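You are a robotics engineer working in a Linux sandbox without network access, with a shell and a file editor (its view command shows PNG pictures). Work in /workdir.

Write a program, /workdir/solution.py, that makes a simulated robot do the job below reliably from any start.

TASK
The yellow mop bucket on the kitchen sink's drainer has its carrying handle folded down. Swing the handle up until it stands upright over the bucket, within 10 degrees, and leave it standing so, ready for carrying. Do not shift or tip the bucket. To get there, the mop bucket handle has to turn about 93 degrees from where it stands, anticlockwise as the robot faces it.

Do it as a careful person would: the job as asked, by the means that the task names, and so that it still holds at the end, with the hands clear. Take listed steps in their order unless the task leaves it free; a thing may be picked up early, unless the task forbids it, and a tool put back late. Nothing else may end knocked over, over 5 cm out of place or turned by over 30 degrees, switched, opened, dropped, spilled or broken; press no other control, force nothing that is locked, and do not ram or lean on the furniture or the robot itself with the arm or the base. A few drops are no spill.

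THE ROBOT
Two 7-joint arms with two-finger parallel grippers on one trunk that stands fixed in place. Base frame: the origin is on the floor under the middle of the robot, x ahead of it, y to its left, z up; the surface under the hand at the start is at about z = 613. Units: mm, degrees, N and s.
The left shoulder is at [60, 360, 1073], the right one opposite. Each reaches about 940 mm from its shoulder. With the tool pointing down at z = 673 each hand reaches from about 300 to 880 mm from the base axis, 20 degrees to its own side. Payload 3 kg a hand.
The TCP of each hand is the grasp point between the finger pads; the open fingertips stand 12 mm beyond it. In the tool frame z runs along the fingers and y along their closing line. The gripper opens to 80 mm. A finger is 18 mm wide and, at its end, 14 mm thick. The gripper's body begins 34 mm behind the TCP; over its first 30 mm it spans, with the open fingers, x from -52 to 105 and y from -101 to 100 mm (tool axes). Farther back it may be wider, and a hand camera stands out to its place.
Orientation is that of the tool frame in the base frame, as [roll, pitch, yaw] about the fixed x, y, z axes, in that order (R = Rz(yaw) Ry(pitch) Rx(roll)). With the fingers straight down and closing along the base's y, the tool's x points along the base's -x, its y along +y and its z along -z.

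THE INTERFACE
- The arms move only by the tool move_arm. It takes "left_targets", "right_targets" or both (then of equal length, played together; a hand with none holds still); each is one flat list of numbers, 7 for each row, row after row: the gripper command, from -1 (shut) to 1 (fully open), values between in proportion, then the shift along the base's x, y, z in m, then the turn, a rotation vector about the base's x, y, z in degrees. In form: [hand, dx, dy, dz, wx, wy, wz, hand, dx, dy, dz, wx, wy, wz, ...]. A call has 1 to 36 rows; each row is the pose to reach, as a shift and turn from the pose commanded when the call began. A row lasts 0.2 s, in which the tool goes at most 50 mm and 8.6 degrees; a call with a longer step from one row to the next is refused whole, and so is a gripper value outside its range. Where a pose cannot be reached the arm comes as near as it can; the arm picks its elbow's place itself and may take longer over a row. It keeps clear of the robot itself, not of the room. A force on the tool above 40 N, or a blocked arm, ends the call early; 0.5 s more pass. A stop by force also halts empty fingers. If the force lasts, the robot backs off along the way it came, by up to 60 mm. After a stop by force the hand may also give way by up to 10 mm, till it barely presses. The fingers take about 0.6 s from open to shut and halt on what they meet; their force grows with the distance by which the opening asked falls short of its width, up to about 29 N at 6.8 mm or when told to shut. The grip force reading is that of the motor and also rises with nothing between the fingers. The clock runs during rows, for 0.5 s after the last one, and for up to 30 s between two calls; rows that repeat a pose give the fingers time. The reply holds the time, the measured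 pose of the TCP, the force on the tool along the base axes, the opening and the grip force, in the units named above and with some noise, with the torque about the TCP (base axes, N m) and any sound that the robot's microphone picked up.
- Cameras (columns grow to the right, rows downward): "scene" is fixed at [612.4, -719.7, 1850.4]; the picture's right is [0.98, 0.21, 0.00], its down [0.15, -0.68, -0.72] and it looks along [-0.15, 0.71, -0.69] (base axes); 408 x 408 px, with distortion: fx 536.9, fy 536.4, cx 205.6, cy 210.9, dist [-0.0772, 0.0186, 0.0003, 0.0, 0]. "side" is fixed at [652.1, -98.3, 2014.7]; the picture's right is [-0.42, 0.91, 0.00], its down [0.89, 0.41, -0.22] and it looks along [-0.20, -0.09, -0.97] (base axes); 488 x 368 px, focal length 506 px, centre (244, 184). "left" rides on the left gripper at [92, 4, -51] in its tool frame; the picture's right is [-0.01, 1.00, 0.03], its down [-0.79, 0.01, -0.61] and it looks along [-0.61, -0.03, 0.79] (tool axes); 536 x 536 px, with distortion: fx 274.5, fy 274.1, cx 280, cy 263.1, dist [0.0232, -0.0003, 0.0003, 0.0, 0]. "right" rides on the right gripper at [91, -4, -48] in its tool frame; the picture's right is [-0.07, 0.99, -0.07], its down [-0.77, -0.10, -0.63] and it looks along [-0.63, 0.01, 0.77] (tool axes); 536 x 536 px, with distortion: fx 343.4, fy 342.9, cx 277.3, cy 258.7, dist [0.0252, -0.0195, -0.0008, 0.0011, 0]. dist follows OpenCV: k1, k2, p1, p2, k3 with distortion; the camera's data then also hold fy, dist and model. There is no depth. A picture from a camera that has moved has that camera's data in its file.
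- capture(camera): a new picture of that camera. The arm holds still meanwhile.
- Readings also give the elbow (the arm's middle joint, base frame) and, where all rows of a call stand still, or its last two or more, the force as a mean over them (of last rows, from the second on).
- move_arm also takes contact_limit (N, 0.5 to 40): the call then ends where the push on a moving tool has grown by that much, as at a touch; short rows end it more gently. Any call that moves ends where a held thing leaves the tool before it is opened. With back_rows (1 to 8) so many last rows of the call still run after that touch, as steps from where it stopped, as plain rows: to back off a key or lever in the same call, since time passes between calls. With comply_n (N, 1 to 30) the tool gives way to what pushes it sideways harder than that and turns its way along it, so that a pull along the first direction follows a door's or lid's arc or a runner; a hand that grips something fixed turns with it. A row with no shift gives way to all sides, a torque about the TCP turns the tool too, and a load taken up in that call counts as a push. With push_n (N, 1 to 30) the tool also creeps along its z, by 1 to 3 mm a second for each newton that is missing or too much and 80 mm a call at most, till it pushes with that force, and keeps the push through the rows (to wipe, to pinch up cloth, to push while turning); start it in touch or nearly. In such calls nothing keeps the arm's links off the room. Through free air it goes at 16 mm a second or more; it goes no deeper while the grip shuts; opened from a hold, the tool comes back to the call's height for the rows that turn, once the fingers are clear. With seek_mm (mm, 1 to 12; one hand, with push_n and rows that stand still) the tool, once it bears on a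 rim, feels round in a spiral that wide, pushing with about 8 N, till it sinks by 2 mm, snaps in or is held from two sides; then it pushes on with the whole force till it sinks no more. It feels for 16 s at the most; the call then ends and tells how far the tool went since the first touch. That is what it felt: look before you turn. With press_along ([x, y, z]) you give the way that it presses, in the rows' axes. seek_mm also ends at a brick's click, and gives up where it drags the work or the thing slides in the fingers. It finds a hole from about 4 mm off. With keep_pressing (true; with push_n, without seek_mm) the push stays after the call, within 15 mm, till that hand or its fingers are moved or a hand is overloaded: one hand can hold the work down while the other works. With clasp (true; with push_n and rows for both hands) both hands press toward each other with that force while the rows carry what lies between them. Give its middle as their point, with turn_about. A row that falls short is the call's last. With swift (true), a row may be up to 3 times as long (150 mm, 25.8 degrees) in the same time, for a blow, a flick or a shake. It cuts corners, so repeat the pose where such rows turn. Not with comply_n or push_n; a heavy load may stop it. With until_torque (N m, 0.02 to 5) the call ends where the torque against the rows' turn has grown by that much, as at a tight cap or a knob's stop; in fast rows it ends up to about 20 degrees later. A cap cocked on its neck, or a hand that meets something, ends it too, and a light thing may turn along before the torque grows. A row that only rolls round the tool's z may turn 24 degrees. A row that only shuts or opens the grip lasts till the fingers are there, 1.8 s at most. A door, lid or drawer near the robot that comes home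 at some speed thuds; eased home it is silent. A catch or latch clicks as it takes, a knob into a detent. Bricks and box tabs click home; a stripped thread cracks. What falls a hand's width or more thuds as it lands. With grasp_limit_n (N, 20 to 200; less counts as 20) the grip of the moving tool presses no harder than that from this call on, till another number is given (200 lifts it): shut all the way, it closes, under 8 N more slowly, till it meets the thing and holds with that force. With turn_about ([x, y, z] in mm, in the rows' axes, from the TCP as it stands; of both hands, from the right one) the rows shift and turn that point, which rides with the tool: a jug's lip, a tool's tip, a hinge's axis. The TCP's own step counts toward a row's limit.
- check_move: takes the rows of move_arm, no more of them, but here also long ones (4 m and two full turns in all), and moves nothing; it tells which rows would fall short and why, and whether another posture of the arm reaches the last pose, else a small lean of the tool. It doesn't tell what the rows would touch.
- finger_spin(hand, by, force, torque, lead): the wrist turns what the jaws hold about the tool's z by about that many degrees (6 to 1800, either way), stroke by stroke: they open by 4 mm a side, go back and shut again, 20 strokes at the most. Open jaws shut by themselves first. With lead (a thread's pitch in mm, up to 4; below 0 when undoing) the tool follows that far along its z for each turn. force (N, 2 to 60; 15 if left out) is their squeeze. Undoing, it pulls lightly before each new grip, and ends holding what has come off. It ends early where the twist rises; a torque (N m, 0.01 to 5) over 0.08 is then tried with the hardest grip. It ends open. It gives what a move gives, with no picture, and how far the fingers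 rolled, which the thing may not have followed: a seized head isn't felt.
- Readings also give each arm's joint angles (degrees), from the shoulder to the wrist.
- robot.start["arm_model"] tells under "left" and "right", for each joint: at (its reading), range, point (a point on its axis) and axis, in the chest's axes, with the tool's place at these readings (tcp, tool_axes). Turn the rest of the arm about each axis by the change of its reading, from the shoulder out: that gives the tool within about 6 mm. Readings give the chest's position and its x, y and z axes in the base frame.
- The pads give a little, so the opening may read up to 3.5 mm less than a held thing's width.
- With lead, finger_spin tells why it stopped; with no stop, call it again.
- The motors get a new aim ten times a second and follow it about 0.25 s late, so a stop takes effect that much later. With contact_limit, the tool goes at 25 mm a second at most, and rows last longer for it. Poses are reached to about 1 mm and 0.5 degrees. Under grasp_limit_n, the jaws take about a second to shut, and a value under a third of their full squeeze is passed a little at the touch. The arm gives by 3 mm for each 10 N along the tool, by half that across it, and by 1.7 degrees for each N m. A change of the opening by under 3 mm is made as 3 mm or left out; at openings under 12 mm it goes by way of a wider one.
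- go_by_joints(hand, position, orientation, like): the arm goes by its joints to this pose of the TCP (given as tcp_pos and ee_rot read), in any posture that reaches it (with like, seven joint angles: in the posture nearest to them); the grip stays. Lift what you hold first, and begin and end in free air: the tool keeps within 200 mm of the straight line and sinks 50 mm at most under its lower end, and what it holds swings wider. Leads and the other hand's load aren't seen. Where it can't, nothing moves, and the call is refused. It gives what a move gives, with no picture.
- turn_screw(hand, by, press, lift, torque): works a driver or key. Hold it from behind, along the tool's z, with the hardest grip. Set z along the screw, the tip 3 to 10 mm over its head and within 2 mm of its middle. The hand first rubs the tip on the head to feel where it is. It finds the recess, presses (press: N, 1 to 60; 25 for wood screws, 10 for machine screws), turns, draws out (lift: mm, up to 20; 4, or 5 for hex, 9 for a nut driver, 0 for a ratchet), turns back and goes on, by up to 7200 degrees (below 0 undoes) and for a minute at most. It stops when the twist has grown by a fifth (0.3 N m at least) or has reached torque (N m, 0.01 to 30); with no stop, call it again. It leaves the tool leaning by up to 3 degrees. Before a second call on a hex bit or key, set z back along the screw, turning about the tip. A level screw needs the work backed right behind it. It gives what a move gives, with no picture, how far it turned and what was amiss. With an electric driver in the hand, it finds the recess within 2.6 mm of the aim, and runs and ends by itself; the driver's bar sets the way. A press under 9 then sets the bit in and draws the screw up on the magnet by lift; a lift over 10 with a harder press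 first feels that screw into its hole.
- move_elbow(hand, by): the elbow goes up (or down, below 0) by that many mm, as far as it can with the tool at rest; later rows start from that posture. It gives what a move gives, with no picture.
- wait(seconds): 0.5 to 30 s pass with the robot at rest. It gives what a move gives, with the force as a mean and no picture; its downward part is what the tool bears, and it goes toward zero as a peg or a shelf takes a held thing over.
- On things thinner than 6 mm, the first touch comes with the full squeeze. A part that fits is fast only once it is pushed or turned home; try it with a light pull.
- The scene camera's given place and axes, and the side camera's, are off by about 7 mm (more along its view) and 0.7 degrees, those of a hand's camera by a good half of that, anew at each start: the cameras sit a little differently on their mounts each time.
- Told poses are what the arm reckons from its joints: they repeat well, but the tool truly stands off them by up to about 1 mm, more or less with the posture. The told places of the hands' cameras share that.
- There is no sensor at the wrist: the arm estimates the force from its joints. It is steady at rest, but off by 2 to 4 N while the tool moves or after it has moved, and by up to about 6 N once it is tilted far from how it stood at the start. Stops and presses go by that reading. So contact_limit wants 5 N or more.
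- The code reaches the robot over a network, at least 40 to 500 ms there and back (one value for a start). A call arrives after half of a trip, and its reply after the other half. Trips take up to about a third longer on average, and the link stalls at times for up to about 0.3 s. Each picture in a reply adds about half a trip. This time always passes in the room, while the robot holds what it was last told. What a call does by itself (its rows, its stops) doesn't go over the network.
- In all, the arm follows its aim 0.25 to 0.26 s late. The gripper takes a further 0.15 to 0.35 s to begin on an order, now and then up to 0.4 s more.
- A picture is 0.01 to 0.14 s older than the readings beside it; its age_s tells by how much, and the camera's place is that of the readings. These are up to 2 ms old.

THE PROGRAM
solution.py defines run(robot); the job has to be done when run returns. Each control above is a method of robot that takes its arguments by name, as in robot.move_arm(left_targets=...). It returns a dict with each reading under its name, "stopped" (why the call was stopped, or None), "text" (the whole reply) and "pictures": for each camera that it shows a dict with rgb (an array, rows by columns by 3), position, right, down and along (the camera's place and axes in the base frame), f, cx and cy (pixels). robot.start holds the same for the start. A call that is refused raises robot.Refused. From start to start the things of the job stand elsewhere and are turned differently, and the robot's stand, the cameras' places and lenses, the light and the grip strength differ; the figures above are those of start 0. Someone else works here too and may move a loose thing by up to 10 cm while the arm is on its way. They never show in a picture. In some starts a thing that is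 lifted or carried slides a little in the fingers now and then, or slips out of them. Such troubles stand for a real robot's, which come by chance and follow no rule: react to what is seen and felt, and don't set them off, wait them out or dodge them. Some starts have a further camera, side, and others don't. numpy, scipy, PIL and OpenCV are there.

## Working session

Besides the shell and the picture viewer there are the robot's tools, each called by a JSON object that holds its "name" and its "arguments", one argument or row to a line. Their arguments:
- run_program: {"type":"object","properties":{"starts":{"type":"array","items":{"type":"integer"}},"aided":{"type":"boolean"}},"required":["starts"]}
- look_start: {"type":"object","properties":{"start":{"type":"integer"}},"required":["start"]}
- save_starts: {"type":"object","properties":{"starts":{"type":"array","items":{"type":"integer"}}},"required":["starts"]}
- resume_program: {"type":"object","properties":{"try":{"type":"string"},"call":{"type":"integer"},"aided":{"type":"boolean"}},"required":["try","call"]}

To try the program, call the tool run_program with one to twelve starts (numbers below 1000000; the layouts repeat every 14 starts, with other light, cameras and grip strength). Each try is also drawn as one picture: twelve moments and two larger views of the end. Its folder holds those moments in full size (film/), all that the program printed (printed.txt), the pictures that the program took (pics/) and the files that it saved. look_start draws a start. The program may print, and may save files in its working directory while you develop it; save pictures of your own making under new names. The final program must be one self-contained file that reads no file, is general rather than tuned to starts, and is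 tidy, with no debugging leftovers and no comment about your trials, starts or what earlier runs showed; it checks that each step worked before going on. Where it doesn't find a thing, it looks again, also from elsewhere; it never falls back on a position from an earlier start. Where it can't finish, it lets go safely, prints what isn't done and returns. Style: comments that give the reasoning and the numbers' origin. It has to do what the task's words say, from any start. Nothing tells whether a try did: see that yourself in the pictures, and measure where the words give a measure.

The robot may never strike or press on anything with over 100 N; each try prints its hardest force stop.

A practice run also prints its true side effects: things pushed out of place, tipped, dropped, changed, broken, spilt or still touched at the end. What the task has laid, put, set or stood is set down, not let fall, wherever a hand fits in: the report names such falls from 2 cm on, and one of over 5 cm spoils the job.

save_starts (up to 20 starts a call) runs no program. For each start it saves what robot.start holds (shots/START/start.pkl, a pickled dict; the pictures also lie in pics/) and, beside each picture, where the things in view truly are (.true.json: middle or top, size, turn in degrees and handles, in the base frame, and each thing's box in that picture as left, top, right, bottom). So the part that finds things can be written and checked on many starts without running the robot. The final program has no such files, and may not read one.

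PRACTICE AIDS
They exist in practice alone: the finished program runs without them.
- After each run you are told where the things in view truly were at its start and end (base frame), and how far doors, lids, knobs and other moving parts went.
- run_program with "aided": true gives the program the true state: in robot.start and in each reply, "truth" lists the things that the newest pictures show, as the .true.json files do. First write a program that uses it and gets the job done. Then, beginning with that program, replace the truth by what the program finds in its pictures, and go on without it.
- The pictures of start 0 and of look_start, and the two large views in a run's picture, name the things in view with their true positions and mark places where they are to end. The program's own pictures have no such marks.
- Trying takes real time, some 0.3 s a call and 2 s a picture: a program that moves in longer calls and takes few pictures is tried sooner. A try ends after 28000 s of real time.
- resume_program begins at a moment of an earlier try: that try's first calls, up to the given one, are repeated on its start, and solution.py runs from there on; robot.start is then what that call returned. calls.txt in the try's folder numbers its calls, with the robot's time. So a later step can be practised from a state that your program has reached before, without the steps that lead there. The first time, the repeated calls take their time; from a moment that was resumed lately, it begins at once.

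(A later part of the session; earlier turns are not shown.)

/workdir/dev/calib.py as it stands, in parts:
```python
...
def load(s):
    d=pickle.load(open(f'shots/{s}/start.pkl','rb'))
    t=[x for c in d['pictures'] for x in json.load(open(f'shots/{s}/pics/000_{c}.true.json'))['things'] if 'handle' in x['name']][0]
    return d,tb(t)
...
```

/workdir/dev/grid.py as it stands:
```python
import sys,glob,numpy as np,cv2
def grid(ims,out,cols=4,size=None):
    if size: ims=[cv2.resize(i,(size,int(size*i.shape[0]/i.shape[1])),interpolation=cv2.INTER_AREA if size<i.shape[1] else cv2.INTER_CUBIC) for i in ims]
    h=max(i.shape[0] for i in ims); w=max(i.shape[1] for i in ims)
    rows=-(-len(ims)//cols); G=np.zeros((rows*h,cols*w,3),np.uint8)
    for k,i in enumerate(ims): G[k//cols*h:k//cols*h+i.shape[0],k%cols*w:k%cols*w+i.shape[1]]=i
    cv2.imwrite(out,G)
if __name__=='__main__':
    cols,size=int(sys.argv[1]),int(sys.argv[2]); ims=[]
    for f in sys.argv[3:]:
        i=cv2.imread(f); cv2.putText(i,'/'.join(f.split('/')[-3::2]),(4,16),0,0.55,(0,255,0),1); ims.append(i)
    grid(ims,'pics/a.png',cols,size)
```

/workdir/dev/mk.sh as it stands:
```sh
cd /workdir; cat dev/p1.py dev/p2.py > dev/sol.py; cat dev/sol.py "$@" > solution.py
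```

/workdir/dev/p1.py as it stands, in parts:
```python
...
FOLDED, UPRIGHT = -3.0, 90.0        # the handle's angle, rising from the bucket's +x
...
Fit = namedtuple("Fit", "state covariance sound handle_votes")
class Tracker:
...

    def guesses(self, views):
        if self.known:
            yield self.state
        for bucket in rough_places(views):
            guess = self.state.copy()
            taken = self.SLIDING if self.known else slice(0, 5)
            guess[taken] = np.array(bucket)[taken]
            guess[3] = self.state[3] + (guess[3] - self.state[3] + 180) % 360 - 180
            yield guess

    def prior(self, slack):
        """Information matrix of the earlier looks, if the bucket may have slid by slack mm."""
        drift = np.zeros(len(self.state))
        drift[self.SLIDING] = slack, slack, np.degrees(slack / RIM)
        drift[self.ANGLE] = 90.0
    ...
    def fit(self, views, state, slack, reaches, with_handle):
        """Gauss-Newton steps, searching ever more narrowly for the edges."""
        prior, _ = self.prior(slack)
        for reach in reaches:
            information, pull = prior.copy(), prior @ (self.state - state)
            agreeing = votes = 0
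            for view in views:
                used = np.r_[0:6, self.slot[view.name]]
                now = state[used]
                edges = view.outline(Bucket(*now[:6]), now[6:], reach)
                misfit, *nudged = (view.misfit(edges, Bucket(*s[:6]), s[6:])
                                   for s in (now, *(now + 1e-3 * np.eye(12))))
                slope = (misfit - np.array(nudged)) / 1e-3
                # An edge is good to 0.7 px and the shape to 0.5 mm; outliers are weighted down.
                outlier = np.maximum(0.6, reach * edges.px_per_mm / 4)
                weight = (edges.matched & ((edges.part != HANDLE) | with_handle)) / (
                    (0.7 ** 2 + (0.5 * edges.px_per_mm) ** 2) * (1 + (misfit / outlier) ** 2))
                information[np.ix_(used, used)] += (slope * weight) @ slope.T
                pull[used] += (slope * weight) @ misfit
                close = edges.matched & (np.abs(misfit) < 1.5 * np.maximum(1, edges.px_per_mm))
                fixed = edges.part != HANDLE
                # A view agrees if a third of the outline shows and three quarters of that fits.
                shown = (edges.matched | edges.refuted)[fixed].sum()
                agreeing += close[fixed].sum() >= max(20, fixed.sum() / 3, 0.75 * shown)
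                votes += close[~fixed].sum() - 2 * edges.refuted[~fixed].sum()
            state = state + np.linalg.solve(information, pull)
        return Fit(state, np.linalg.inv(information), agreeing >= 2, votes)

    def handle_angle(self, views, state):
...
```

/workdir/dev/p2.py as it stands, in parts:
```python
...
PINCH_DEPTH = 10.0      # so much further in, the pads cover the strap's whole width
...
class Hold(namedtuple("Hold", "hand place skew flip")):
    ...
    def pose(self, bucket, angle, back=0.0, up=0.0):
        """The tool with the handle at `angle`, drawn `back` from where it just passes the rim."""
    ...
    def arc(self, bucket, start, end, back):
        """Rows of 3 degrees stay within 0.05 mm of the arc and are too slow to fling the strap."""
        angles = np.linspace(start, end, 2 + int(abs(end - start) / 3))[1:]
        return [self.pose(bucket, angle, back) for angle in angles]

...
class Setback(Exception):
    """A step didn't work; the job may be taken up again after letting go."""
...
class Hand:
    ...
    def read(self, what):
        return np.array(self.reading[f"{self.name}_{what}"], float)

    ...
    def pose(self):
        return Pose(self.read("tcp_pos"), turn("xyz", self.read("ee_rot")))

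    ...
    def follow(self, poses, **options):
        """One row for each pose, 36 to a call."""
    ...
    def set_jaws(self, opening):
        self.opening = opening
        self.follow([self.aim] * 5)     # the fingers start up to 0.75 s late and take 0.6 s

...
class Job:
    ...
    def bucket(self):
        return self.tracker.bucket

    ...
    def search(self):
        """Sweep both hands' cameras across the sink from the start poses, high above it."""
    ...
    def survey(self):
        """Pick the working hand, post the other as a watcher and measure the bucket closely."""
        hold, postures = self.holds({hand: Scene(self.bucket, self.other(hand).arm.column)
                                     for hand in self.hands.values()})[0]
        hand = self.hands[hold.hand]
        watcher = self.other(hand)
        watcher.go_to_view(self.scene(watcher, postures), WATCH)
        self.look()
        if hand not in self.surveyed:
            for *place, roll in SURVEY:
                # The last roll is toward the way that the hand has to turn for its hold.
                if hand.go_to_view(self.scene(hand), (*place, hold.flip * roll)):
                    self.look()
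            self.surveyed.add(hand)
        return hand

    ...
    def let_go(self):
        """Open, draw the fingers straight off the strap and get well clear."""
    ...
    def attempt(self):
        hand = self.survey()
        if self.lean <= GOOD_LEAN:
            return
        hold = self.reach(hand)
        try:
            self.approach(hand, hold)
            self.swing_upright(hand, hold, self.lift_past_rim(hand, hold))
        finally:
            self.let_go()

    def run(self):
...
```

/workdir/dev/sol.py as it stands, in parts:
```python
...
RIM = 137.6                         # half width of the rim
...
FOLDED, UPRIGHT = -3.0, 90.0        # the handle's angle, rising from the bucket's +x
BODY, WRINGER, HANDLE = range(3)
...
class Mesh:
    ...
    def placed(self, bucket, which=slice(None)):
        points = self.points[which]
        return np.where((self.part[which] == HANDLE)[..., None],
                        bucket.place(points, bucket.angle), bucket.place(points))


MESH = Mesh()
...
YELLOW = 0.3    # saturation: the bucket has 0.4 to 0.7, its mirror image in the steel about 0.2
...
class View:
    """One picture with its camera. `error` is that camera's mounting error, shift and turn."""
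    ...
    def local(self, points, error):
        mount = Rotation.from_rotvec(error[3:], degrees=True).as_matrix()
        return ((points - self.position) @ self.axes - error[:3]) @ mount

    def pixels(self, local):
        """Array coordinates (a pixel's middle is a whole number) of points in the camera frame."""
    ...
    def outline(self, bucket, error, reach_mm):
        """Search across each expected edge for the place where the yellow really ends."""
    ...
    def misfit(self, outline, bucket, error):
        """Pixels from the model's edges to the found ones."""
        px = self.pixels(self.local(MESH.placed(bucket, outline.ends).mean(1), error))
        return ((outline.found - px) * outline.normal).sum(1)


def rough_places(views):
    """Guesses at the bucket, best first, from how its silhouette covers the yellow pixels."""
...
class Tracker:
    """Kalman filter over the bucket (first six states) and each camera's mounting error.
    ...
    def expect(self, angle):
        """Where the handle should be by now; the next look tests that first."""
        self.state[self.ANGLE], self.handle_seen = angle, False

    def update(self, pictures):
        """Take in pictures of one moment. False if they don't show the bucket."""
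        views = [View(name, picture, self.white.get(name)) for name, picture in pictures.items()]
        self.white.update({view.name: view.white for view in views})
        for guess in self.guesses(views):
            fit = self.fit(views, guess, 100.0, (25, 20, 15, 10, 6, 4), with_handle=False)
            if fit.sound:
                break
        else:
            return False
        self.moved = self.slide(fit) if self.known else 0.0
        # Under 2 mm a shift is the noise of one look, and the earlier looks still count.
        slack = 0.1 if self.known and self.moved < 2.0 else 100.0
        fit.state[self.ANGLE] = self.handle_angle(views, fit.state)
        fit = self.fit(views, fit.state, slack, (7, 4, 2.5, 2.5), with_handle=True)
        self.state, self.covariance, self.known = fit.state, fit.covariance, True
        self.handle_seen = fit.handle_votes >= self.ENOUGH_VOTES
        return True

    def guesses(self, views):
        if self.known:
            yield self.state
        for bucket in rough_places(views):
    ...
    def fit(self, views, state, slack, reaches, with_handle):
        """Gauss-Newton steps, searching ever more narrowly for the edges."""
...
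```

```bash
cd /workdir && cut -c1-140 runs/011_start5/log.txt | head -24; for s in 4 1 2 5 7 8 9 11 12 14 17 27; do echo $s $(grep LOOK runs/011_start$s/log.txt | tail -4 | head -1) maxmoved $(grep -o 'moved [0-9.]*' runs/011_start$s/log.txt | cut -d' ' -f2 | sort -n | tail -1) unseen $(grep -c 'handle False' runs/011_start$s/log.txt); done; cat dev/vis0.py | sed -n '/def draw/,$p'
```

```text
LOOK True err [3.6, 0.5, -1.6, 0.1, 1.1, 0.6] moved 0.0 handle False 4.3s
  10s move r [521, -174, 1490] F [-0.2, 0.0, -0.9] w 79.9 q [26, -12, -9, 78, 15, 90, -43]  d [0.0, 0.0, 0.0, 0.0] ang -3.0  
LOOK True err [0.7, -0.6, 0.3, 0.0, 0.5, -1.4] moved 0.1 handle False 4.3s
  20s move l [403, 158, 1455] F [-0.4, -1.4, 1.8] w 79.9 q [41, -32, 4, 103, -32, 89, -35]  d [0.0, 0.0, 0.0, 0.0] ang -3.0  
LOOK True err [0.7, 0.3, -1.0, 0.0, 0.6, -0.5] moved 0.3 handle False 4.2s
  31s move l [563, 186, 1367] F [-0.1, 0.8, 0.7] w 79.9 q [28, -9, -16, 92, 25, 86, 39]  d [0.0, 0.0, 0.0, 0.0] ang -3.0  
LOOK True err [0.0, -0.2, -0.5, -0.0, 0.2, -6.3] moved 0.2 handle False 3.3s
  40s move l [677, 353, 1299] F [-2.9, -1.6, 4.3] w 79.9 q [-6, 32, -21, 74, 100, 132, -7]  d [0.0, 0.0, 0.0, 0.0] ang -3.0  
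HOLD Hold(hand='left', place=38, skew=0, flip=-1)
  43s move l [677, 353, 1299] F [-2.8, -2.0, 4.3] w 31.7 q [-6, 32, -21, 74, 100, 132, -7]  d [0.0, 0.0, 0.0, 0.0] ang -3.0  
LOOK True err [-0.3, -0.1, 0.0, 0.0, 0.1, -0.1] moved 0.2 handle True 3.5s
Setback: the handle is 24 mm from where it was.
  50s wait r [521, -174, 1490] F [0.4, -0.1, -1.3] w 79.9 q [26, -12, -9, 78, 15, 90, -43]  d [0.0, 0.0, 0.0, 0.0] ang -3.0  
LOOK True err [-0.3, -0.1, 0.1, 0.0, 0.0, -0.2] moved 0.1 handle True 3.3s
  57s move r [518, -175, 1491] F [0.2, -1.1, -3.4] w 79.9 q [26, -12, -9, 78, 15, 90, -43]  d [0.0, 0.0, 0.0, 0.0] ang -3.0  
LOOK True err [-0.4, -0.1, 0.1, 0.0, 0.0, -0.3] moved 0.2 handle True 3.3s
  63s move l [678, 354, 1323] F [-1.9, -0.2, 4.4] w 31.7 q [-6, 33, -22, 67, 99, 132, -6]  d [0.0, 0.0, 0.0, 0.0] ang -3.0  
HOLD Hold(hand='left', place=38, skew=0, flip=-1)
  65s move l [678, 354, 1323] F [-1.9, -0.2, 4.4] w 31.7 q [-6, 33, -22, 67, 99, 132, -6]  d [0.0, 0.0, 0.0, 0.0] ang -3.0  
LOOK True err [-0.4, -0.2, 0.1, 0.0, 0.0, -0.7] moved 0.1 handle True 3.8s
  75s move l [673, 335, 1222] F [-2.2, 0.5, 6.3] w 31.7 q [-1, 33, -25, 79, 91, 131, -21]  d [0.0, 0.0, 0.0, 0.0] ang -3.0  
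LOOK True err [-0.4, -0.2, 0.1, 0.0, 0.0, -0.2] moved 0.1 handle True 0.6s
  80s move l [668, 316, 1145] F [-2.5, -0.7, 5.8] w 31.7 q [1, 35, -24, 86, 86, 128, -31]  d [0.0, 0.0, 0.0, 0.0] ang -3.0  
LOOK True err [-0.5, -0.0, 0.1, 0.0, -0.0, 0.1] moved 0.2 handle True 0.6s
4 LOOK True err [-0.5, 0.3, -0.9, -0.1, -0.2, 0.3] moved 0.5 handle True 0.6s maxmoved 0.5 unseen 0
1 LOOK True err [1.0, -0.7, -0.9, -0.3, 0.5, 0.3] moved 0.2 handle True 0.7s maxmoved 0.6 unseen 0
2 LOOK True err [-0.5, 0.0, -0.1, -0.0, -0.3, 0.2] moved 0.0 handle True 0.6s maxmoved 1.9 unseen 0
5 LOOK True err [-0.5, -0.0, 0.1, 0.0, 0.0, -0.0] moved 0.1 handle True 0.6s maxmoved 0.7 unseen 4
7 LOOK True err [0.2, 0.0, -1.2, -0.1, 0.3, 0.4] moved 0.2 handle True 0.7s maxmoved 0.6 unseen 0
8 LOOK True err [0.3, -0.2, -0.6, -0.4, 1.0, 0.3] moved 0.1 handle True 0.5s maxmoved 0.4 unseen 0
9 LOOK True err [-0.9, -0.2, -1.3, 0.1, 0.6, 0.2] moved 0.2 handle True 0.6s maxmoved 0.7 unseen 0
11 LOOK True err [1.0, -0.6, -0.4, -0.1, 0.9, 0.1] moved 0.3 handle True 0.7s maxmoved 0.9 unseen 0
12 LOOK True err [-0.1, 0.2, 0.4, -0.2, -0.3, 0.3] moved 0.2 handle True 0.7s maxmoved 1.0 unseen 0
14 LOOK True err [-0.2, -0.4, -0.4, -0.3, 0.2, 0.2] moved 0.4 handle True 0.6s maxmoved 0.9 unseen 0
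17 LOOK True err [-1.1, 0.1, -1.0, -0.1, -0.2, 0.2] moved 0.1 handle True 0.6s maxmoved 0.6 unseen 0
27 LOOK True err [-0.3, 0.6, -0.6, -0.3, 0.7, 0.3] moved 0.1 handle True 0.6s maxmoved 0.7 unseen 5
def draw(M,v,b,e,size=620,reach=4):
    E,n=contour(M,v,b,e); X=v.local(place(M.V,M.L,b),e); px=v.pix(X[E].mean(1)); q,ok=match(v,px,n,reach)
    m=(px.min(0)+px.max(0))/2; k=size/np.ptp(px,axis=0).max()/1.12
    A=np.array([[k,0,size/2-k*m[0]],[0,k,size/2-k*m[1]]]); im=cv2.warpAffine(v.c['rgb'][:,:,::-1],A,(size,size),flags=cv2.INTER_CUBIC)
    T=lambda p: tuple(np.round(A@[*p,1]).astype(int).tolist())
    for p,r,o in zip(px,q,ok):
        if o: cv2.line(im,T(p),T(p+(r-p)*5),(0,255,0),1)
        cv2.circle(im,T(p),1,(255,0,0) if o else (0,0,255),-1)
    return im
```

```bash
cd /workdir && python3 - <<'E'
def rep(a,b,n=1):
    global p
    assert p.count(a)==n,(a,p.count(a))
    p=p.replace(a,b)
p=open('dev/p1.py').read()
rep('''        self.state, self.covariance, self.known = fit.state, fit.covariance, True
        self.handle_seen = fit.handle_votes >= self.ENOUGH_VOTES
''','''        self.handle_seen = fit.handle_votes >= self.ENOUGH_VOTES
        # A few stray edges must not turn a handle that is hidden behind the bucket.
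        angle = (fit.state if self.handle_seen else self.state)[self.ANGLE]
        fit.state[self.ANGLE] = np.clip(angle, FOLDED, 180 - FOLDED)
        self.state, self.covariance, self.known = fit.state, fit.covariance, True
''')
open('dev/p1.py','w').write(p)
p=open('dev/p2.py').read()
rep("        if hand not in self.surveyed:\n","        if hand not in self.surveyed or not self.tracker.handle_seen:\n")
rep('''        finally:
            self.let_go()
''','''        except Setback:
            self.tracker.expect(FOLDED)     # let go short of the top, it sinks back
            raise
        finally:
            self.let_go()
''')
open('dev/p2.py','w').write(p)
E
bash dev/mk.sh dev/wrap.py
cat > dev/replay.py <<'E'
import sys,glob,json,re,copy; sys.path.insert(0,'dev')
from sol import *
from calib import load
def looks(d):
    out=[{}]
    for f in sorted(glob.glob(d+'/pics/*.json')):
        if 'true' in f: continue
        n=f.split('_')[-1][:-5]; c=json.load(open(f)); c['rgb']=cv2.imread(f[:-4]+'png')[:,:,::-1].copy()
        if n in out[-1]: out.append({})
        out[-1][n]=c
    return out
if __name__=='__main__':
  drop=sys.argv[1].split(',')
  for d in sys.argv[2:]:
    s=int(d.split('start')[-1]); b=load(s%14)[1]; L=looks(d); T=Tracker([c for c in L[0] if c not in drop]); ang=-3; A=[]
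    for l in open(d+'/log.txt'):
        m=re.search(r'ang (-?[\d.]+)',l)
        if m: ang=float(m[1])
        if l.startswith('LOOK'): A.append(ang)
    line=''; wrong=[]
    for i,(pics,a) in enumerate(zip(L,A)):
        pics={c:p for c,p in pics.items() if c not in drop}
        if i>=len(L)-4:
            for w in ([40,90] if a<0 else [-3]):
                U=copy.deepcopy(T); U.expect(w); ok=U.update(pics); wrong.append(f'{w}>{U.bucket.angle:.0f}/{a:.0f}'+('' if U.handle_seen else '?'))
        if a>0: T.expect(a)
        ok=T.update(pics); line+=('H' if T.handle_seen else 'b') if ok else '-'
        if i==len(L)-4: e=T.state[:5]-b[:5]; e[3]=(e[3]+180)%360-180; e[4]*=RIM
    print(s,line,e.round(1).tolist(),wrong,flush=True)
E
export OMP_NUM_THREADS=1; (python3 dev/replay.py side runs/011_start{4,1,2,5,7,8} > /tmp/r1 & python3 dev/replay.py side runs/011_start{9,11,12,14,17,27} > /tmp/r2; wait); cat /tmp/r1 /tmp/r2
```

```text
4 HHHHHHHHHHH [-0.5, 0.3, -0.9, -0.1, -0.2] ['40>-3/-3', '90>-3/-3', '-3>47/47', '-3>90/90', '-3>90/90']
1 HHHHHHHHHHH [1.0, -0.7, -0.9, -0.3, 0.5] ['40>-3/-3', '90>-3/-3', '-3>33/33', '-3>90/90', '-3>90/90']
2 HHHHHHH-HHH [-0.6, -0.0, -0.1, 0.0, -0.3] ['40>40/-3?', '90>90/-3?', '-3>31/31', '-3>90/91', '-3>91/91']
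5 bbbbHHHHHHHHHH [-0.5, -0.0, 0.1, 0.0, 0.0] ['40>-3/-3', '90>-3/-3', '-3>40/40', '-3>90/90', '-3>90/90']
7 HHHHHHHHHHH [0.2, -0.0, -1.2, -0.1, 0.3] ['40>-3/-3', '90>-3/-3', '-3>37/36', '-3>90/90', '-3>90/90']
8 HHHHHHHHHHH [0.3, -0.2, -0.6, -0.4, 1.0] ['40>40/-3?', '90>-3/-3', '-3>32/32', '-3>90/90', '-3>90/90']
9 HHHHHHHHHHH [-0.9, -0.2, -1.3, 0.1, 0.6] ['40>-3/-3', '90>-3/-3', '-3>40/40', '-3>90/90', '-3>90/90']
11 HHHHHHHHHHH [1.0, -0.6, -0.4, -0.1, 0.9] ['40>-3/-3', '90>-3/-3', '-3>32/32', '-3>90/90', '-3>90/90']
12 HHHHHHHHHHH [-0.1, 0.3, 0.4, -0.2, -0.3] ['40>-3/-3', '90>-3/-3', '-3>42/42', '-3>90/90', '-3>90/90']
14 HHHHHHHHHHH [-0.2, -0.5, -0.4, -0.3, 0.3] ['40>-3/-3', '90>-3/-3', '-3>38/38', '-3>90/90', '-3>90/90']
17 HHHHHHHHHHH [-1.1, 0.1, -1.0, -0.1, -0.1] ['40>-3/-3', '90>-3/-3', '-3>31/30', '-3>90/90', '-3>90/90']
27 bbbbbHHHHHH [-0.3, 0.6, -0.6, -0.3, 0.7] ['40>-3/-3', '90>-3/-3', '-3>43/46', '-3>89/90', '-3>90/90']
```

```bash
cd /workdir && cat > dev/dbg.py <<'E'
import sys; sys.path.insert(0,'dev')
from replay import *
from grid import grid
ims=[]
for d in sys.argv[1:]:
  L=looks(d); T=Tracker(list(L[0])); print(d)
  for i,pics in enumerate(L):
    if i==len(L)-2: T.expect(90)
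    T.update(pics); row=[]
    for n,p in sorted(pics.items()):
        v=View(n,p,T.white[n]); e=T.state[T.slot[n]]; o=v.outline(T.bucket,e,4); m=v.misfit(o,T.bucket,e); f=o.part!=HANDLE
        close=o.matched&(np.abs(m)<1.5*np.maximum(1,o.px_per_mm)); sh=(o.matched|o.refuted)[f].sum()
        row.append(f"{n[:2]} {close[f].sum()}/{sh}/{f.sum()}"+('' if close[f].sum()>=max(20,f.sum()/3,.75*sh) else '!'))
        if i==7 and n!='side':
            im=p['rgb'][:,:,::-1].copy(); px=v.pixels(v.local(MESH.placed(T.bucket,o.ends).mean(1),e))
            for q,c,r in zip(px,close,o.refuted): cv2.circle(im,tuple(np.round(q).astype(int).tolist()),2,(0,255,0) if c else (0,0,255) if r else (255,0,0),-1)
            ims.append(im)
    if '!' in ''.join(row): print('  ',i,*row)
grid(ims[:6],'pics/a.png',3,480)
E
OMP_NUM_THREADS=1 python3 dev/dbg.py runs/011_start{2,8,4,1,7,9,11,12,17}
```

```text
runs/011_start2
   1 le 73/75/78 ri 82/84/87 sc 6/7/26! si 91/92/92
   2 le 72/74/78 ri 99/100/101 sc 6/7/26! si 91/92/92
   3 le 71/73/78 ri 73/73/73 sc 6/7/26! si 75/77/92
   4 le 71/73/78 ri 39/39/39 sc 6/7/26! si 91/91/92
   5 le 71/73/78 ri 33/34/34 sc 6/7/26! si 91/91/92
   6 le 72/75/78 ri 22/24/24 sc 7/7/26! si 90/91/92
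   7 le 70/73/78 ri 15/17/22! sc 6/7/26! si 91/91/92
   8 le 71/72/80 ri 42/42/46 sc 9/10/28! si 60/60/63
   9 le 76/79/79 ri 58/58/59 sc 10/11/30! si 58/59/90
   10 le 75/76/79 ri 79/80/80 sc 11/12/31! si 27/27/90!
runs/011_start8
   7 le 17/21/23! ri 116/118/118 sc 24/24/24 si 83/87/87
   8 le 38/40/41 ri 107/108/114 sc 14/14/14! si 57/61/78
   10 le 60/64/64 ri 115/118/118 sc 23/23/23 si 20/20/89!
runs/011_start4
runs/011_start1
runs/011_start7
runs/011_start9
   8 le 92/97/98 ri 11/14/24! sc 74/77/77 si 64/64/79
runs/011_start11
   7 le 83/104/106 ri 18/20/27! sc 72/78/105 si 66/70/71
   8 le 83/102/103 ri 41/43/48 sc 42/58/103! si 51/55/71
runs/011_start12
   7 le 18/18/24! ri 104/105/107 sc 85/92/97 si 95/98/100
   8 le 16/19/28! ri 102/103/105 sc 80/87/98 si 85/87/89
runs/011_start17
   6 le 79/98/102 ri 19/22/23! sc 66/68/76 si 73/75/75
   7 le 80/99/102 ri 18/21/23! sc 65/66/76 si 73/75/75
```

View /workdir/pics/a.png

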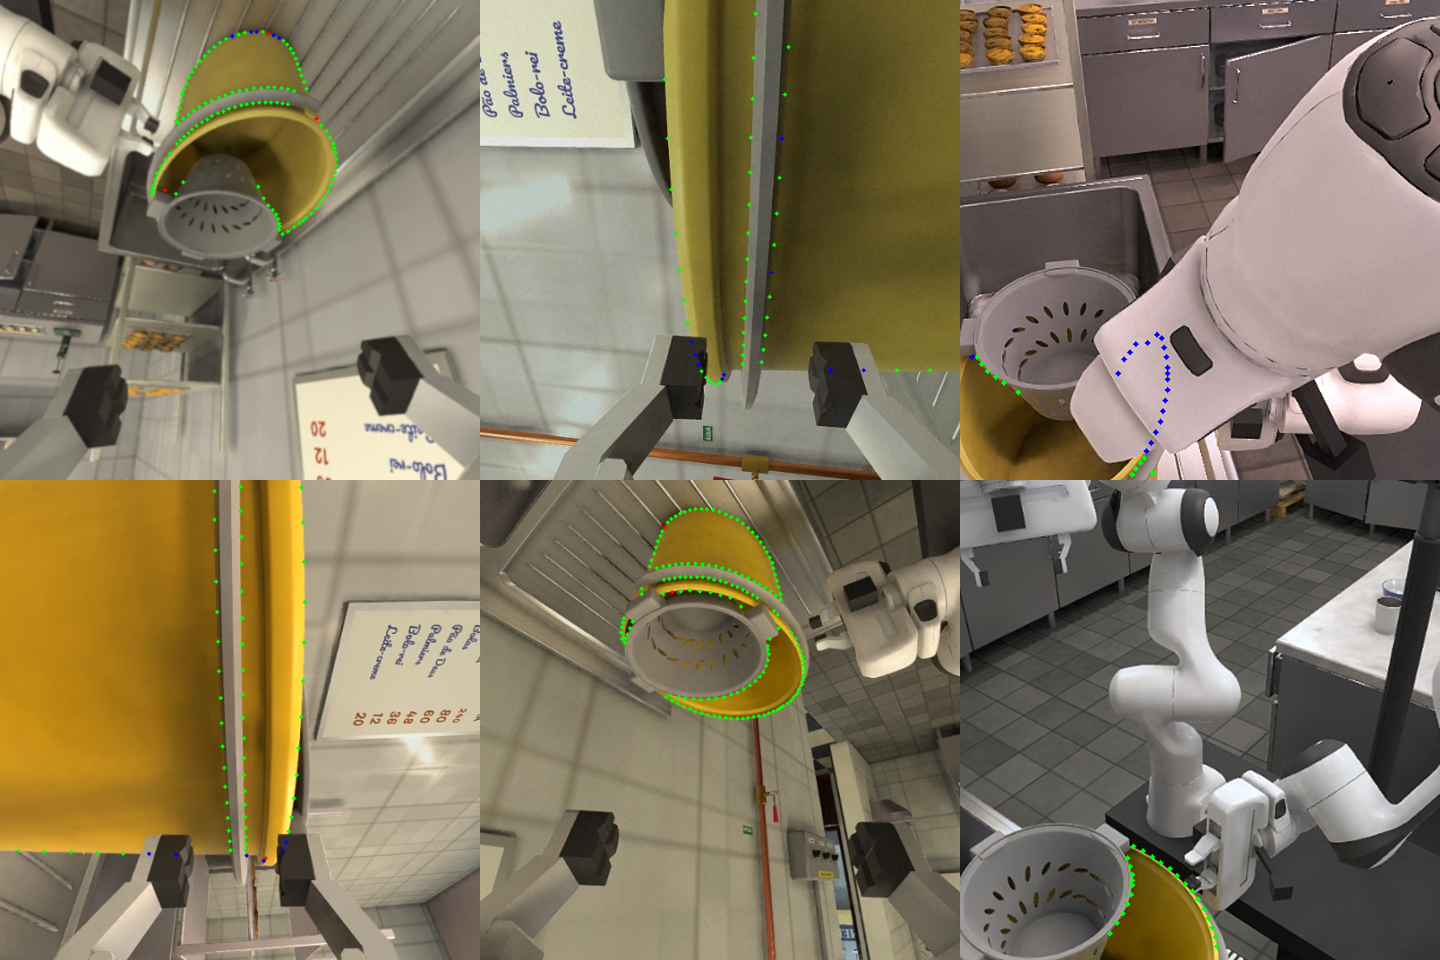

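```bash
cd /workdir && python3 - <<'E'
def rep(a,b,n=1):
    global p
    assert p.count(a)==n,(a,p.count(a))
    p=p.replace(a,b)
p=open('dev/p1.py').read()
rep("            agreeing = votes = 0\n","            support, votes = [], 0\n")
rep('''                agreeing += close[fixed].sum() >= max(20, fixed.sum() / 3, 0.75 * shown)
''','''                if close[fixed].sum() >= max(15, fixed.sum() / 3, 0.75 * shown):
                    support.append(close[fixed].sum())
''')
rep('''        return Fit(state, np.linalg.inv(information), agreeing >= 2, votes)
''','''        # A whole outline has about 90 pieces. Height and size take two views; after that, one does.
        sound = sum(support) >= 50 and (self.known or len(support) >= 2)
        return Fit(state, np.linalg.inv(information), sound, votes)
''')
open('dev/p1.py','w').write(p)
E
bash dev/mk.sh dev/wrap.py
cat > dev/tmove.py <<'E'
import sys; sys.path.insert(0,'dev')
from replay import *
rng=np.random.default_rng(0)
for d in sys.argv[1:]:
  for drop in ([],['side']):
    L=looks(d); T=Tracker([c for c in L[0] if c not in drop]); out=[]
    for i,pics in enumerate(L[:8]):
        pics={c:p for c,p in pics.items() if c not in drop}; U=copy.deepcopy(T); T.update(pics)
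        if i in (0,2): continue
        a=rng.uniform(0,7); r=rng.choice([8,15,30,50,75,100]); U.state[:2]+=r*np.array([np.cos(a),np.sin(a)]); U.state[3]+=rng.uniform(-.3,.3)*r
        ok=U.update(pics); e=(U.state-T.state)[:4]*[1,1,1,2.4]
        out.append(f"{r}>{np.linalg.norm(e):.1f}"+('' if U.handle_seen==T.handle_seen else 'h') if ok else f'{r}>LOST@{i}')
    print(d[-7:],drop,*out,flush=True)
E
export OMP_NUM_THREADS=1; (python3 dev/tmove.py runs/011_start{4,1,2,5,7,8} > /tmp/r1 & python3 dev/tmove.py runs/011_start{9,11,12,14,17,27} > /tmp/r2; wait); cat /tmp/r1 /tmp/r2
```

```text
_start4 [] 50>0.1 15>0.1 50>0.0 50>0.1 75>0.2 8>0.2
_start4 ['side'] 8>0.1 100>0.1 8>0.1 8>0.2 30>0.3 100>0.3
_start1 [] 75>0.2 30>0.1 30>0.1 30>0.1 15>0.1 15>0.2
_start1 ['side'] 15>0.2 15>0.1 15>0.1 15>0.2 100>0.1 30>0.3
_start2 [] 100>0.1 15>0.1 100>0.1 15>0.1 75>0.0 100>0.0
_start2 ['side'] 100>0.2 50>0.2 30>0.1 30>0.1 75>0.2 75>0.2
_start5 [] 75>0.1 100>0.1 30>0.2 8>0.1 15>0.1 15>0.1
_start5 ['side'] 50>0.1 30>0.2 50>0.2 8>0.1 100>0.2 100>0.1
_start7 [] 15>0.1 30>0.0 15>0.1 100>0.1 100>0.2 50>0.1
_start7 ['side'] 30>0.1 75>0.1 15>0.1 50>0.1 100>0.3 8>0.2
_start8 [] 8>0.1 30>0.2 50>0.1 100>0.2 30>0.1 30>0.1
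_start8 ['side'] 100>0.1 15>0.2 50>0.1 100>0.3 15>0.3 75>0.2
_start9 [] 50>0.1 15>0.1 50>0.2 50>0.2 75>0.1 8>0.1
_start9 ['side'] 8>0.1 100>0.2 8>0.4 8>0.4 30>0.2 100>0.3
start11 [] 75>0.1 30>0.1 30>0.3 30>0.1 15>0.3 15>0.2
start11 ['side'] 15>0.1 15>0.1 15>0.3 15>0.1 100>0.7 30>0.3
start12 [] 100>0.1 15>0.1 100>0.4 15>0.3 75>0.1 100>0.0
start12 ['side'] 100>0.1 50>0.1 30>0.4 30>0.4 75>0.1 75>0.0
start14 [] 75>0.1 100>0.1 30>0.2 8>0.0 15>0.1 15>0.2
start14 ['side'] 50>0.1 30>0.0 50>LOST@4 8>0.1 100>0.1 100>0.3
start17 [] 15>0.2 30>0.1 15>0.1 100>0.0 100>0.1 50>0.0
start17 ['side'] 30>0.2 75>0.2 15>0.1 50>0.1 100>0.1 8>0.1
start27 [] 8>0.1 30>0.1 50>0.3 100>0.1 30>0.1 30>0.0
start27 ['side'] 100>0.2 15>0.2 50>0.4 100>0.4 15>0.1 75>0.1
```

```bash
cd /workdir && cat > dev/dbg.py <<'E'
import sys; sys.path.insert(0,'dev')
from replay import *
from grid import grid
L=looks('runs/011_start14'); T=Tracker(list(L[0]))
for p in L[:5]: T.update(p)
print(np.round(T.bucket,1))
V=[View(n,p,T.white[n]) for n,p in L[4].items() if n!='side']
for b in rough_places(V): print(np.round(b,1))
grid([v.picture['rgb'][:,:,::-1] for v in V]+[np.dstack([(v.yellow>YELLOW).astype(np.uint8)*255]*3) for v in V],'pics/a.png',3,360)
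E
OMP_NUM_THREADS=1 python3 dev/dbg.py
```

```text
[ 6.6770e+02 -1.6440e+02  1.1196e+03 -1.3270e+02  9.0000e-01 -2.9000e+00]
[ 6.3510e+02  4.2000e+00  1.1132e+03  3.3770e+02  9.0000e-01 -3.0000e+00]
[ 6.3380e+02  2.0200e+01  1.1061e+03  3.4360e+02  1.0000e+00 -3.0000e+00]
[ 6.3150e+02  1.4900e+01  1.1071e+03  3.3930e+02  1.0000e+00 -3.0000e+00]
```

View /workdir/pics/a.png

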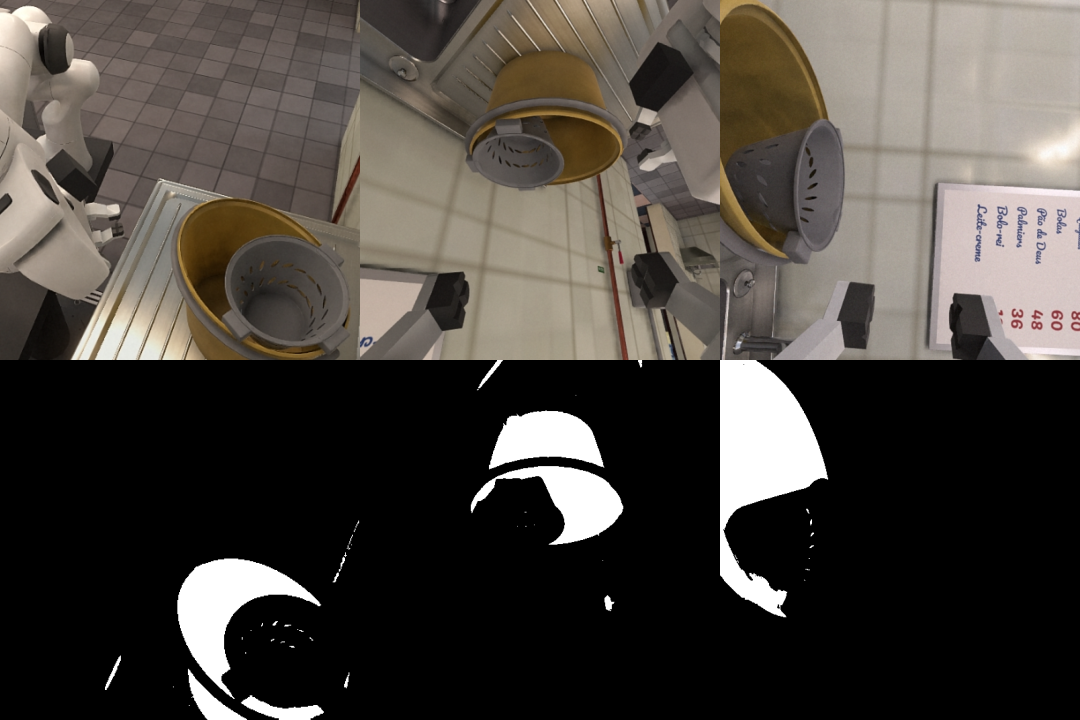

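```bash
cd /workdir && python3 - <<'E'
def rep(a,b,n=1):
    global p
    assert p.count(a)==n,(a,p.count(a))
    p=p.replace(a,b)
p=open('dev/p1.py').read()
rep('''            guess[3] = self.state[3] + (guess[3] - self.state[3] + 180) % 360 - 180
            yield guess
''','''            guess[3] = self.state[3] + (guess[3] - self.state[3] + 180) % 360 - 180
            yield guess
        if self.known:
            # Someone may have moved it by 100 mm, and a fit finds it from about 35 mm off.
            for shift in sorted(product(range(-100, 101, 50), repeat=2), key=np.linalg.norm)[1:]:
                yield self.state + np.pad(shift, (0, len(self.state) - 2))
''')
rep('''    def guesses(self, views):
''','''    def guesses(self, views):
        """States to start a fit from, likeliest first."""
''')
open('dev/p1.py','w').write(p)
E
cat > dev/x3.py <<'E'


def _hook(P):
    # emulated troubles, chosen by layout
    LAY=np.array([(668,-164),(763,-68),(590,-169),(636,-264),(584,-152),(654,91),(767,-97),(765,80),(579,-51),(659,17),(707,75),(660,-152),(624,54),(577,-187)])
    k=int(np.argmin(np.linalg.norm(LAY-P.truth[:2],axis=1)))
    what=TROUBLE[k]; print('layout',k,what)
    P.start=dict(P.start); P.start['pictures']={n:p for n,p in P.start['pictures'].items() if n!='side'}
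    up=Tracker.update; n=[0]
    def update(self,pics):
        n[0]+=1
        if what[0]=='moved' and n[0]<=what[1]: pics={c:{**p,'position':np.array(p['position'])+[*what[2],0]} for c,p in pics.items()}
        if what[0]=='blind' and n[0] in what[1]: pics={c:{**p,'rgb':np.repeat(p['rgb'][:,:,1:2],3,2)} for c,p in pics.items()}
        return up(self,pics)
    Tracker.update=update
    sw=Job.swing_upright; done=[]
    def swing(self,hand,hold,angle):
        if done or what[0] not in('slip','short'): return sw(self,hand,hold,angle)
        done.append(1)
        hand.line(hold.pose(self.bucket, angle, -PINCH_DEPTH), speed=20); hand.set_jaws(0.0)
        hand.follow(hold.arc(self.bucket, angle, what[1], -PINCH_DEPTH))
        if what[0]=='slip': raise Setback('emulated slip')
        self.tracker.expect(UPRIGHT)
    Job.swing_upright=swing
    if what[0]=='only':
        H=Job.holds; Job.holds=lambda s,sc:[x for x in H(s,sc) if what[1](x[0])]
TROUBLE={0:('moved',4,(60,-75)),1:('moved',6,(-40,90)),2:('slip',70),7:('short',83),8:('blind',(1,2)),9:('only',lambda h:abs(h.skew)==28),
 12:('only',lambda h:h.place==60),11:('short',115),5:('short',70),10:('blind',(7,8,9,10)),3:('only',lambda h:h.place==-60),4:('moved',2,(70,70))}
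E
bash dev/mk.sh dev/wrap.py dev/x3.py
```

```text
(no output)
```

{"name": "run_program", "arguments": {
  "starts": [28,15,16,21,22,23,26,25,19,24,31,18],
  "aided": true
}}

```text
start 28: the program ran to its end; ended at 81 s after 71 calls; force stops 0; side effects: none; picture: runs/012_start28/film.png
truly, at the start (base frame, mm): mop bucket handle middle [610.0, -228.0, 1115.0], turned to 93.0 degrees (shut 93.0, open -93.0)
truly, at the end (base frame, mm): mop bucket handle middle [668.0, -164.0, 1206.0], turned to -0.3 degrees (shut 93.0, open -93.0); mop bucket middle [668.0, -164.0, 1026.0], turned -43.0 degrees
truly, parts that move: mop bucket handle turns from 93 (shut) to -93 (open) degrees: 93 at the start, -0.3 to 93 on the way, -0.3 at the end
layout 0 ('moved', 4, (60, -75))
HOLD Hold(hand='left', place=-45, skew=0, flip=1)
Setback: the handle is 97 mm from where it was.
HOLD Hold(hand='left', place=-37, skew=0, flip=1)
Done: the handle stands 0.2 degrees off upright.
shift [ 0.   0.   0.  -0.2]

start 15: the program ran to its end; ended at 121 s after 85 calls; force stops 0; side effects: none; picture: runs/012_start15/film.png
truly, at the start (base frame, mm): mop bucket handle middle [777.0, -158.0, 1124.0], turned to 93.0 degrees (shut 93.0, open -93.0)
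truly, at the end (base frame, mm): mop bucket handle middle [763.0, -69.0, 1220.0], turned to 0.0 degrees (shut 93.0, open -93.0); mop bucket middle [763.0, -69.0, 1030.0], turned 8.0 degrees
truly, parts that move: mop bucket handle turns from 93 (shut) to -93 (open) degrees: 93 at the start, 0 to 93 on the way, 0 at the end; kitchen sink hot tap head turns from 0 (shut) to 85 (open) degrees: 0 at the start, 0 to 0 on the way, 0 at the end
layout 1 ('moved', 6, (-40, 90))
HOLD Hold(hand='right', place=-30, skew=0, flip=1)
Setback: stopped in row 7 (right hand): the force on the tool changed by as much as was asked; the commanded pose now lies on the row's line, as far along as the tool got
HOLD Hold(hand='right', place=-20, skew=0, flip=1)
Done: the handle stands 0.2 degrees off upright.
shift [ 0.   0.   0.  -0.6]

start 16: the program ran to its end; ended at 111 s after 102 calls; force stops 0; side effects: none; picture: runs/012_start16/film.png
truly, at the start (base frame, mm): mop bucket handle middle [500.0, -151.0, 1136.0], turned to 93.0 degrees (shut 93.0, open -93.0); mop bucket middle [590.0, -169.0, 1041.0], turned -101.0 degrees
truly, at the end (base frame, mm): mop bucket handle middle [589.0, -168.0, 1233.0], turned to -0.8 degrees (shut 93.0, open -93.0); mop bucket middle [587.0, -168.0, 1041.0], turned -101.0 degrees
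truly, parts that move: mop bucket handle turns from 93 (shut) to -93 (open) degrees: 93 at the start, -0.8 to 93 on the way, -0.8 at the end
layout 2 ('slip', 70)
HOLD Hold(hand='right', place=-10, skew=0, flip=-1)
Setback: emulated slip.
HOLD Hold(hand='right', place=-10, skew=0, flip=-1)
Done: the handle stands 0.7 degrees off upright.
shift [-3.  1.  0.  0.]

start 21: the program ran to its end; ended at 109 s after 98 calls; force stops 0; side effects: none; picture: runs/012_start21/film.png
truly, at the start (base frame, mm): mop bucket handle middle [705.0, 10.0, 1141.0], turned to 93.0 degrees (shut 93.0, open -93.0)
truly, at the end (base frame, mm): mop bucket handle middle [765.0, 80.0, 1239.0], turned to 0.3 degrees (shut 93.0, open -93.0); mop bucket middle [765.0, 80.0, 1045.0], turned -41.0 degrees
truly, parts that move: mop bucket handle turns from 93 (shut) to -93 (open) degrees: 93 at the start, 0.3 to 93 on the way, 0.3 at the end
layout 7 ('short', 83)
HOLD Hold(hand='left', place=-30, skew=0, flip=1)
HOLD Hold(hand='left', place=-30, skew=0, flip=1)
Done: the handle stands 0.1 degrees off upright.
shift [0.  0.  0.  0.1]

start 22: the program ran to its end; ended at 95 s after 66 calls; force stops 0; side effects: none; picture: runs/012_start22/film.png
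truly, at the start (base frame, mm): mop bucket handle middle [493.0, -51.0, 1128.0], turned to 93.0 degrees (shut 93.0, open -93.0); mop bucket middle [579.0, -51.0, 1038.0], turned -90.0 degrees
truly, at the end (base frame, mm): mop bucket handle middle [579.0, -51.0, 1220.0], turned to 0.3 degrees (shut 93.0, open -93.0); mop bucket middle [579.0, -51.0, 1038.0], turned -90.0 degrees
truly, parts that move: mop bucket handle turns from 93 (shut) to -93 (open) degrees: 93 at the start, 0.2 to 93 on the way, 0.3 at the end
layout 8 ('blind', (1, 2))
LOOK False err [-579.0, 51.0, -1133.0, -180.0, 8.4, 0.0] moved 0.0 handle False 0.1s
LOOK False err [-579.0, 51.0, -1133.0, -180.0, 8.4, 0.0] moved 0.0 handle False 0.0s
HOLD Hold(hand='left', place=-10, skew=0, flip=1)
Done: the handle stands 0.2 degrees off upright.
shift [   0.    0.    0. -360.]

start 23: the program crashed; ended at 0 s after 0 calls; force stops 0; side effects: none; picture: runs/012_start23/film.png
truly, at the start (base frame, mm): mop bucket handle middle [580.0, 75.0, 1150.0], turned to 93.0 degrees (shut 93.0, open -93.0)
truly, at the end (base frame, mm): mop bucket handle middle [580.0, 75.0, 1150.0], turned to 93.0 degrees (shut 93.0, open -93.0)
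truly, parts that move: mop bucket handle turns from 93 (shut) to -93 (open) degrees: 93 at the start, 93 to 93 on the way, 93 at the end
layout 9 ('only', <function <lambda> at 0x7f00306f0400>)

shift [0. 0. 0. 0.]
Traceback (most recent call last):
  File "solution.py", line 1032, in run
    with contextlib.redirect_stdout(buf): _run(P)
                                          ~~~~^^^
  File "solution.py", line 986, in run
    Job(robot).run()
    ~~~~~~~~~~~~~~^^
  File "solution.py", line 971, in run
    self.attempt()
    ~~~~~~~~~~~~^^
  File "solution.py", line 952, in attempt
    hand = self.survey()
  File "solution.py", line 860, in survey
    hold, postures = self.holds({hand: Scene(self.bucket, self.other(hand).arm.column)
                     ~~~~~~~~~~~~~~~~~~~~~~~~~~~~~~~~~~~~~~~~~~~~~~~~~~~~~~~~~~~~~~~~~
IndexError: list index out of range

start 26: the program ran to its end; ended at 64 s after 56 calls; force stops 0; side effects: none; picture: runs/012_start26/film.png
truly, at the start (base frame, mm): mop bucket handle middle [664.0, 131.0, 1113.0], turned to 93.0 degrees (shut 93.0, open -93.0); mop bucket middle [624.0, 54.0, 1023.0], turned 152.0 degrees
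truly, at the end (base frame, mm): mop bucket handle middle [624.0, 55.0, 1203.0], turned to 0.2 degrees (shut 93.0, open -93.0); mop bucket middle [624.0, 55.0, 1023.0], turned 152.0 degrees
truly, parts that move: mop bucket handle turns from 93 (shut) to -93 (open) degrees: 93 at the start, 0.2 to 93 on the way, 0.2 at the end
layout 12 ('only', <function <lambda> at 0x7fdc15f404a0>)
HOLD Hold(hand='left', place=60, skew=-14, flip=-1)
Done: the handle stands 0.0 degrees off upright.
shift [ 0.   1.   0.  -0.2]

start 25: the program ran to its end; ended at 145 s after 102 calls; force stops 0; side effects: none; picture: runs/012_start25/film.png
truly, at the start (base frame, mm): mop bucket handle middle [675.0, -237.0, 1123.0], turned to 93.0 degrees (shut 93.0, open -93.0)
truly, at the end (base frame, mm): mop bucket handle middle [660.0, -150.0, 1214.0], turned to 0.1 degrees (shut 93.0, open -93.0); mop bucket middle [660.0, -150.0, 1033.0], turned 10.0 degrees
truly, parts that move: mop bucket handle turns from 93 (shut) to -93 (open) degrees: 93 at the start, -93 to 93 on the way, 0.1 at the end; kitchen sink hot tap head turns from 0 (shut) to 85 (open) degrees: 0 at the start, 0 to 0 on the way, 0 at the end
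layout 11 ('short', 115)
HOLD Hold(hand='right', place=-10, skew=0, flip=1)
HOLD Hold(hand='right', place=-20, skew=0, flip=1)
Done: the handle stands 0.2 degrees off upright.
shift [ 0.   2.   0.  -0.2]

start 19: the program ran to its end; ended at 159 s after 112 calls; force stops 0; side effects: none; picture: runs/012_start19/film.png
truly, at the start (base frame, mm): mop bucket handle middle [721.0, 157.0, 1149.0], turned to 93.0 degrees (shut 93.0, open -93.0)
truly, at the end (base frame, mm): mop bucket handle middle [654.0, 91.0, 1248.0], turned to 0.2 degrees (shut 93.0, open -93.0); mop bucket middle [654.0, 91.0, 1051.0], turned 134.0 degrees
truly, parts that move: mop bucket handle turns from 93 (shut) to -93 (open) degrees: 93 at the start, 0.2 to 93 on the way, 0.2 at the end
layout 5 ('short', 70)
HOLD Hold(hand='left', place=38, skew=0, flip=-1)
HOLD Hold(hand='left', place=38, skew=0, flip=-1)
Done: the handle stands 0.3 degrees off upright.
shift [0.  0.  0.  0.1]

start 24: the program ran to its end; ended at 142 s after 101 calls; force stops 0; side effects: none; picture: runs/012_start24/film.png
truly, at the start (base frame, mm): mop bucket handle middle [658.0, 155.0, 1129.0], turned to 93.0 degrees (shut 93.0, open -93.0)
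truly, at the end (base frame, mm): mop bucket handle middle [706.0, 75.0, 1227.0], turned to -0.2 degrees (shut 93.0, open -93.0); mop bucket middle [706.0, 75.0, 1032.0], turned -149.0 degrees
truly, parts that move: mop bucket handle turns from 93 (shut) to -93 (open) degrees: 93 at the start, -0.2 to 93 on the way, -0.2 at the end
layout 10 ('blind', (7, 8, 9, 10))
HOLD Hold(hand='right', place=38, skew=0, flip=-1)
LOOK False err [-0.0, 0.4, -1.0, -0.3, -0.3, 0.0] moved 0.2 handle True 6.9s
LOOK False err [-0.0, 0.4, -1.0, -0.3, -0.3, 0.0] moved 0.2 handle True 7.4s
LOOK False err [-0.0, 0.4, -1.0, -0.3, -0.3, 0.0] moved 0.2 handle False 7.6s
   check: right hand would fall short: row 1 (row 1: the arm would meet the other arm; short by 57.0 mm and 0.0 degrees; no clear posture reaches the last pose from here;
Setback: the bucket is out of sight.
LOOK False err [-0.0, 0.4, -1.0, -0.3, -0.3, 0.0] moved 0.2 handle False 7.2s
HOLD Hold(hand='right', place=38, skew=0, flip=-1)
Done: the handle stands 0.3 degrees off upright.
shift [-1.   0.   0.  -0.1]

start 31: the program crashed; ended at 0 s after 0 calls; force stops 0; side effects: none; picture: runs/012_start31/film.png
truly, at the start (base frame, mm): mop bucket handle middle [635.0, -363.0, 1154.0], turned to 93.0 degrees (shut 93.0, open -93.0)
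truly, at the end (base frame, mm): mop bucket handle middle [635.0, -363.0, 1154.0], turned to 93.0 degrees (shut 93.0, open -93.0)
truly, parts that move: mop bucket handle turns from 93 (shut) to -93 (open) degrees: 93 at the start, 93 to 93 on the way, 93 at the end
layout 3 ('only', <function <lambda> at 0x7f6e488ac540>)

shift [0. 0. 0. 0.]
Traceback (most recent call last):
  File "solution.py", line 1032, in run
    with contextlib.redirect_stdout(buf): _run(P)
                                          ~~~~^^^
  File "solution.py", line 986, in run
    Job(robot).run()
    ~~~~~~~~~~~~~~^^
  File "solution.py", line 971, in run
    self.attempt()
    ~~~~~~~~~~~~^^
  File "solution.py", line 952, in attempt
    hand = self.survey()
  File "solution.py", line 860, in survey
    hold, postures = self.holds({hand: Scene(self.bucket, self.other(hand).arm.column)
                     ~~~~~~~~~~~~~~~~~~~~~~~~~~~~~~~~~~~~~~~~~~~~~~~~~~~~~~~~~~~~~~~~~
IndexError: list index out of range

start 18: the program ran to its end; ended at 110 s after 75 calls; force stops 0; side effects: none; picture: runs/012_start18/film.png
truly, at the start (base frame, mm): mop bucket handle middle [519.0, -210.0, 1116.0], turned to 93.0 degrees (shut 93.0, open -93.0)
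truly, at the end (base frame, mm): mop bucket handle middle [584.0, -152.0, 1208.0], turned to 0.0 degrees (shut 93.0, open -93.0); mop bucket middle [584.0, -152.0, 1025.0], turned -48.0 degrees
truly, parts that move: mop bucket handle turns from 93 (shut) to -93 (open) degrees: 93 at the start, 0 to 93 on the way, 0 at the end
layout 4 ('moved', 2, (70, 70))
HOLD Hold(hand='left', place=-45, skew=0, flip=1)
Done: the handle stands 0.4 degrees off upright.
shift [0. 0. 0. 0.]
```

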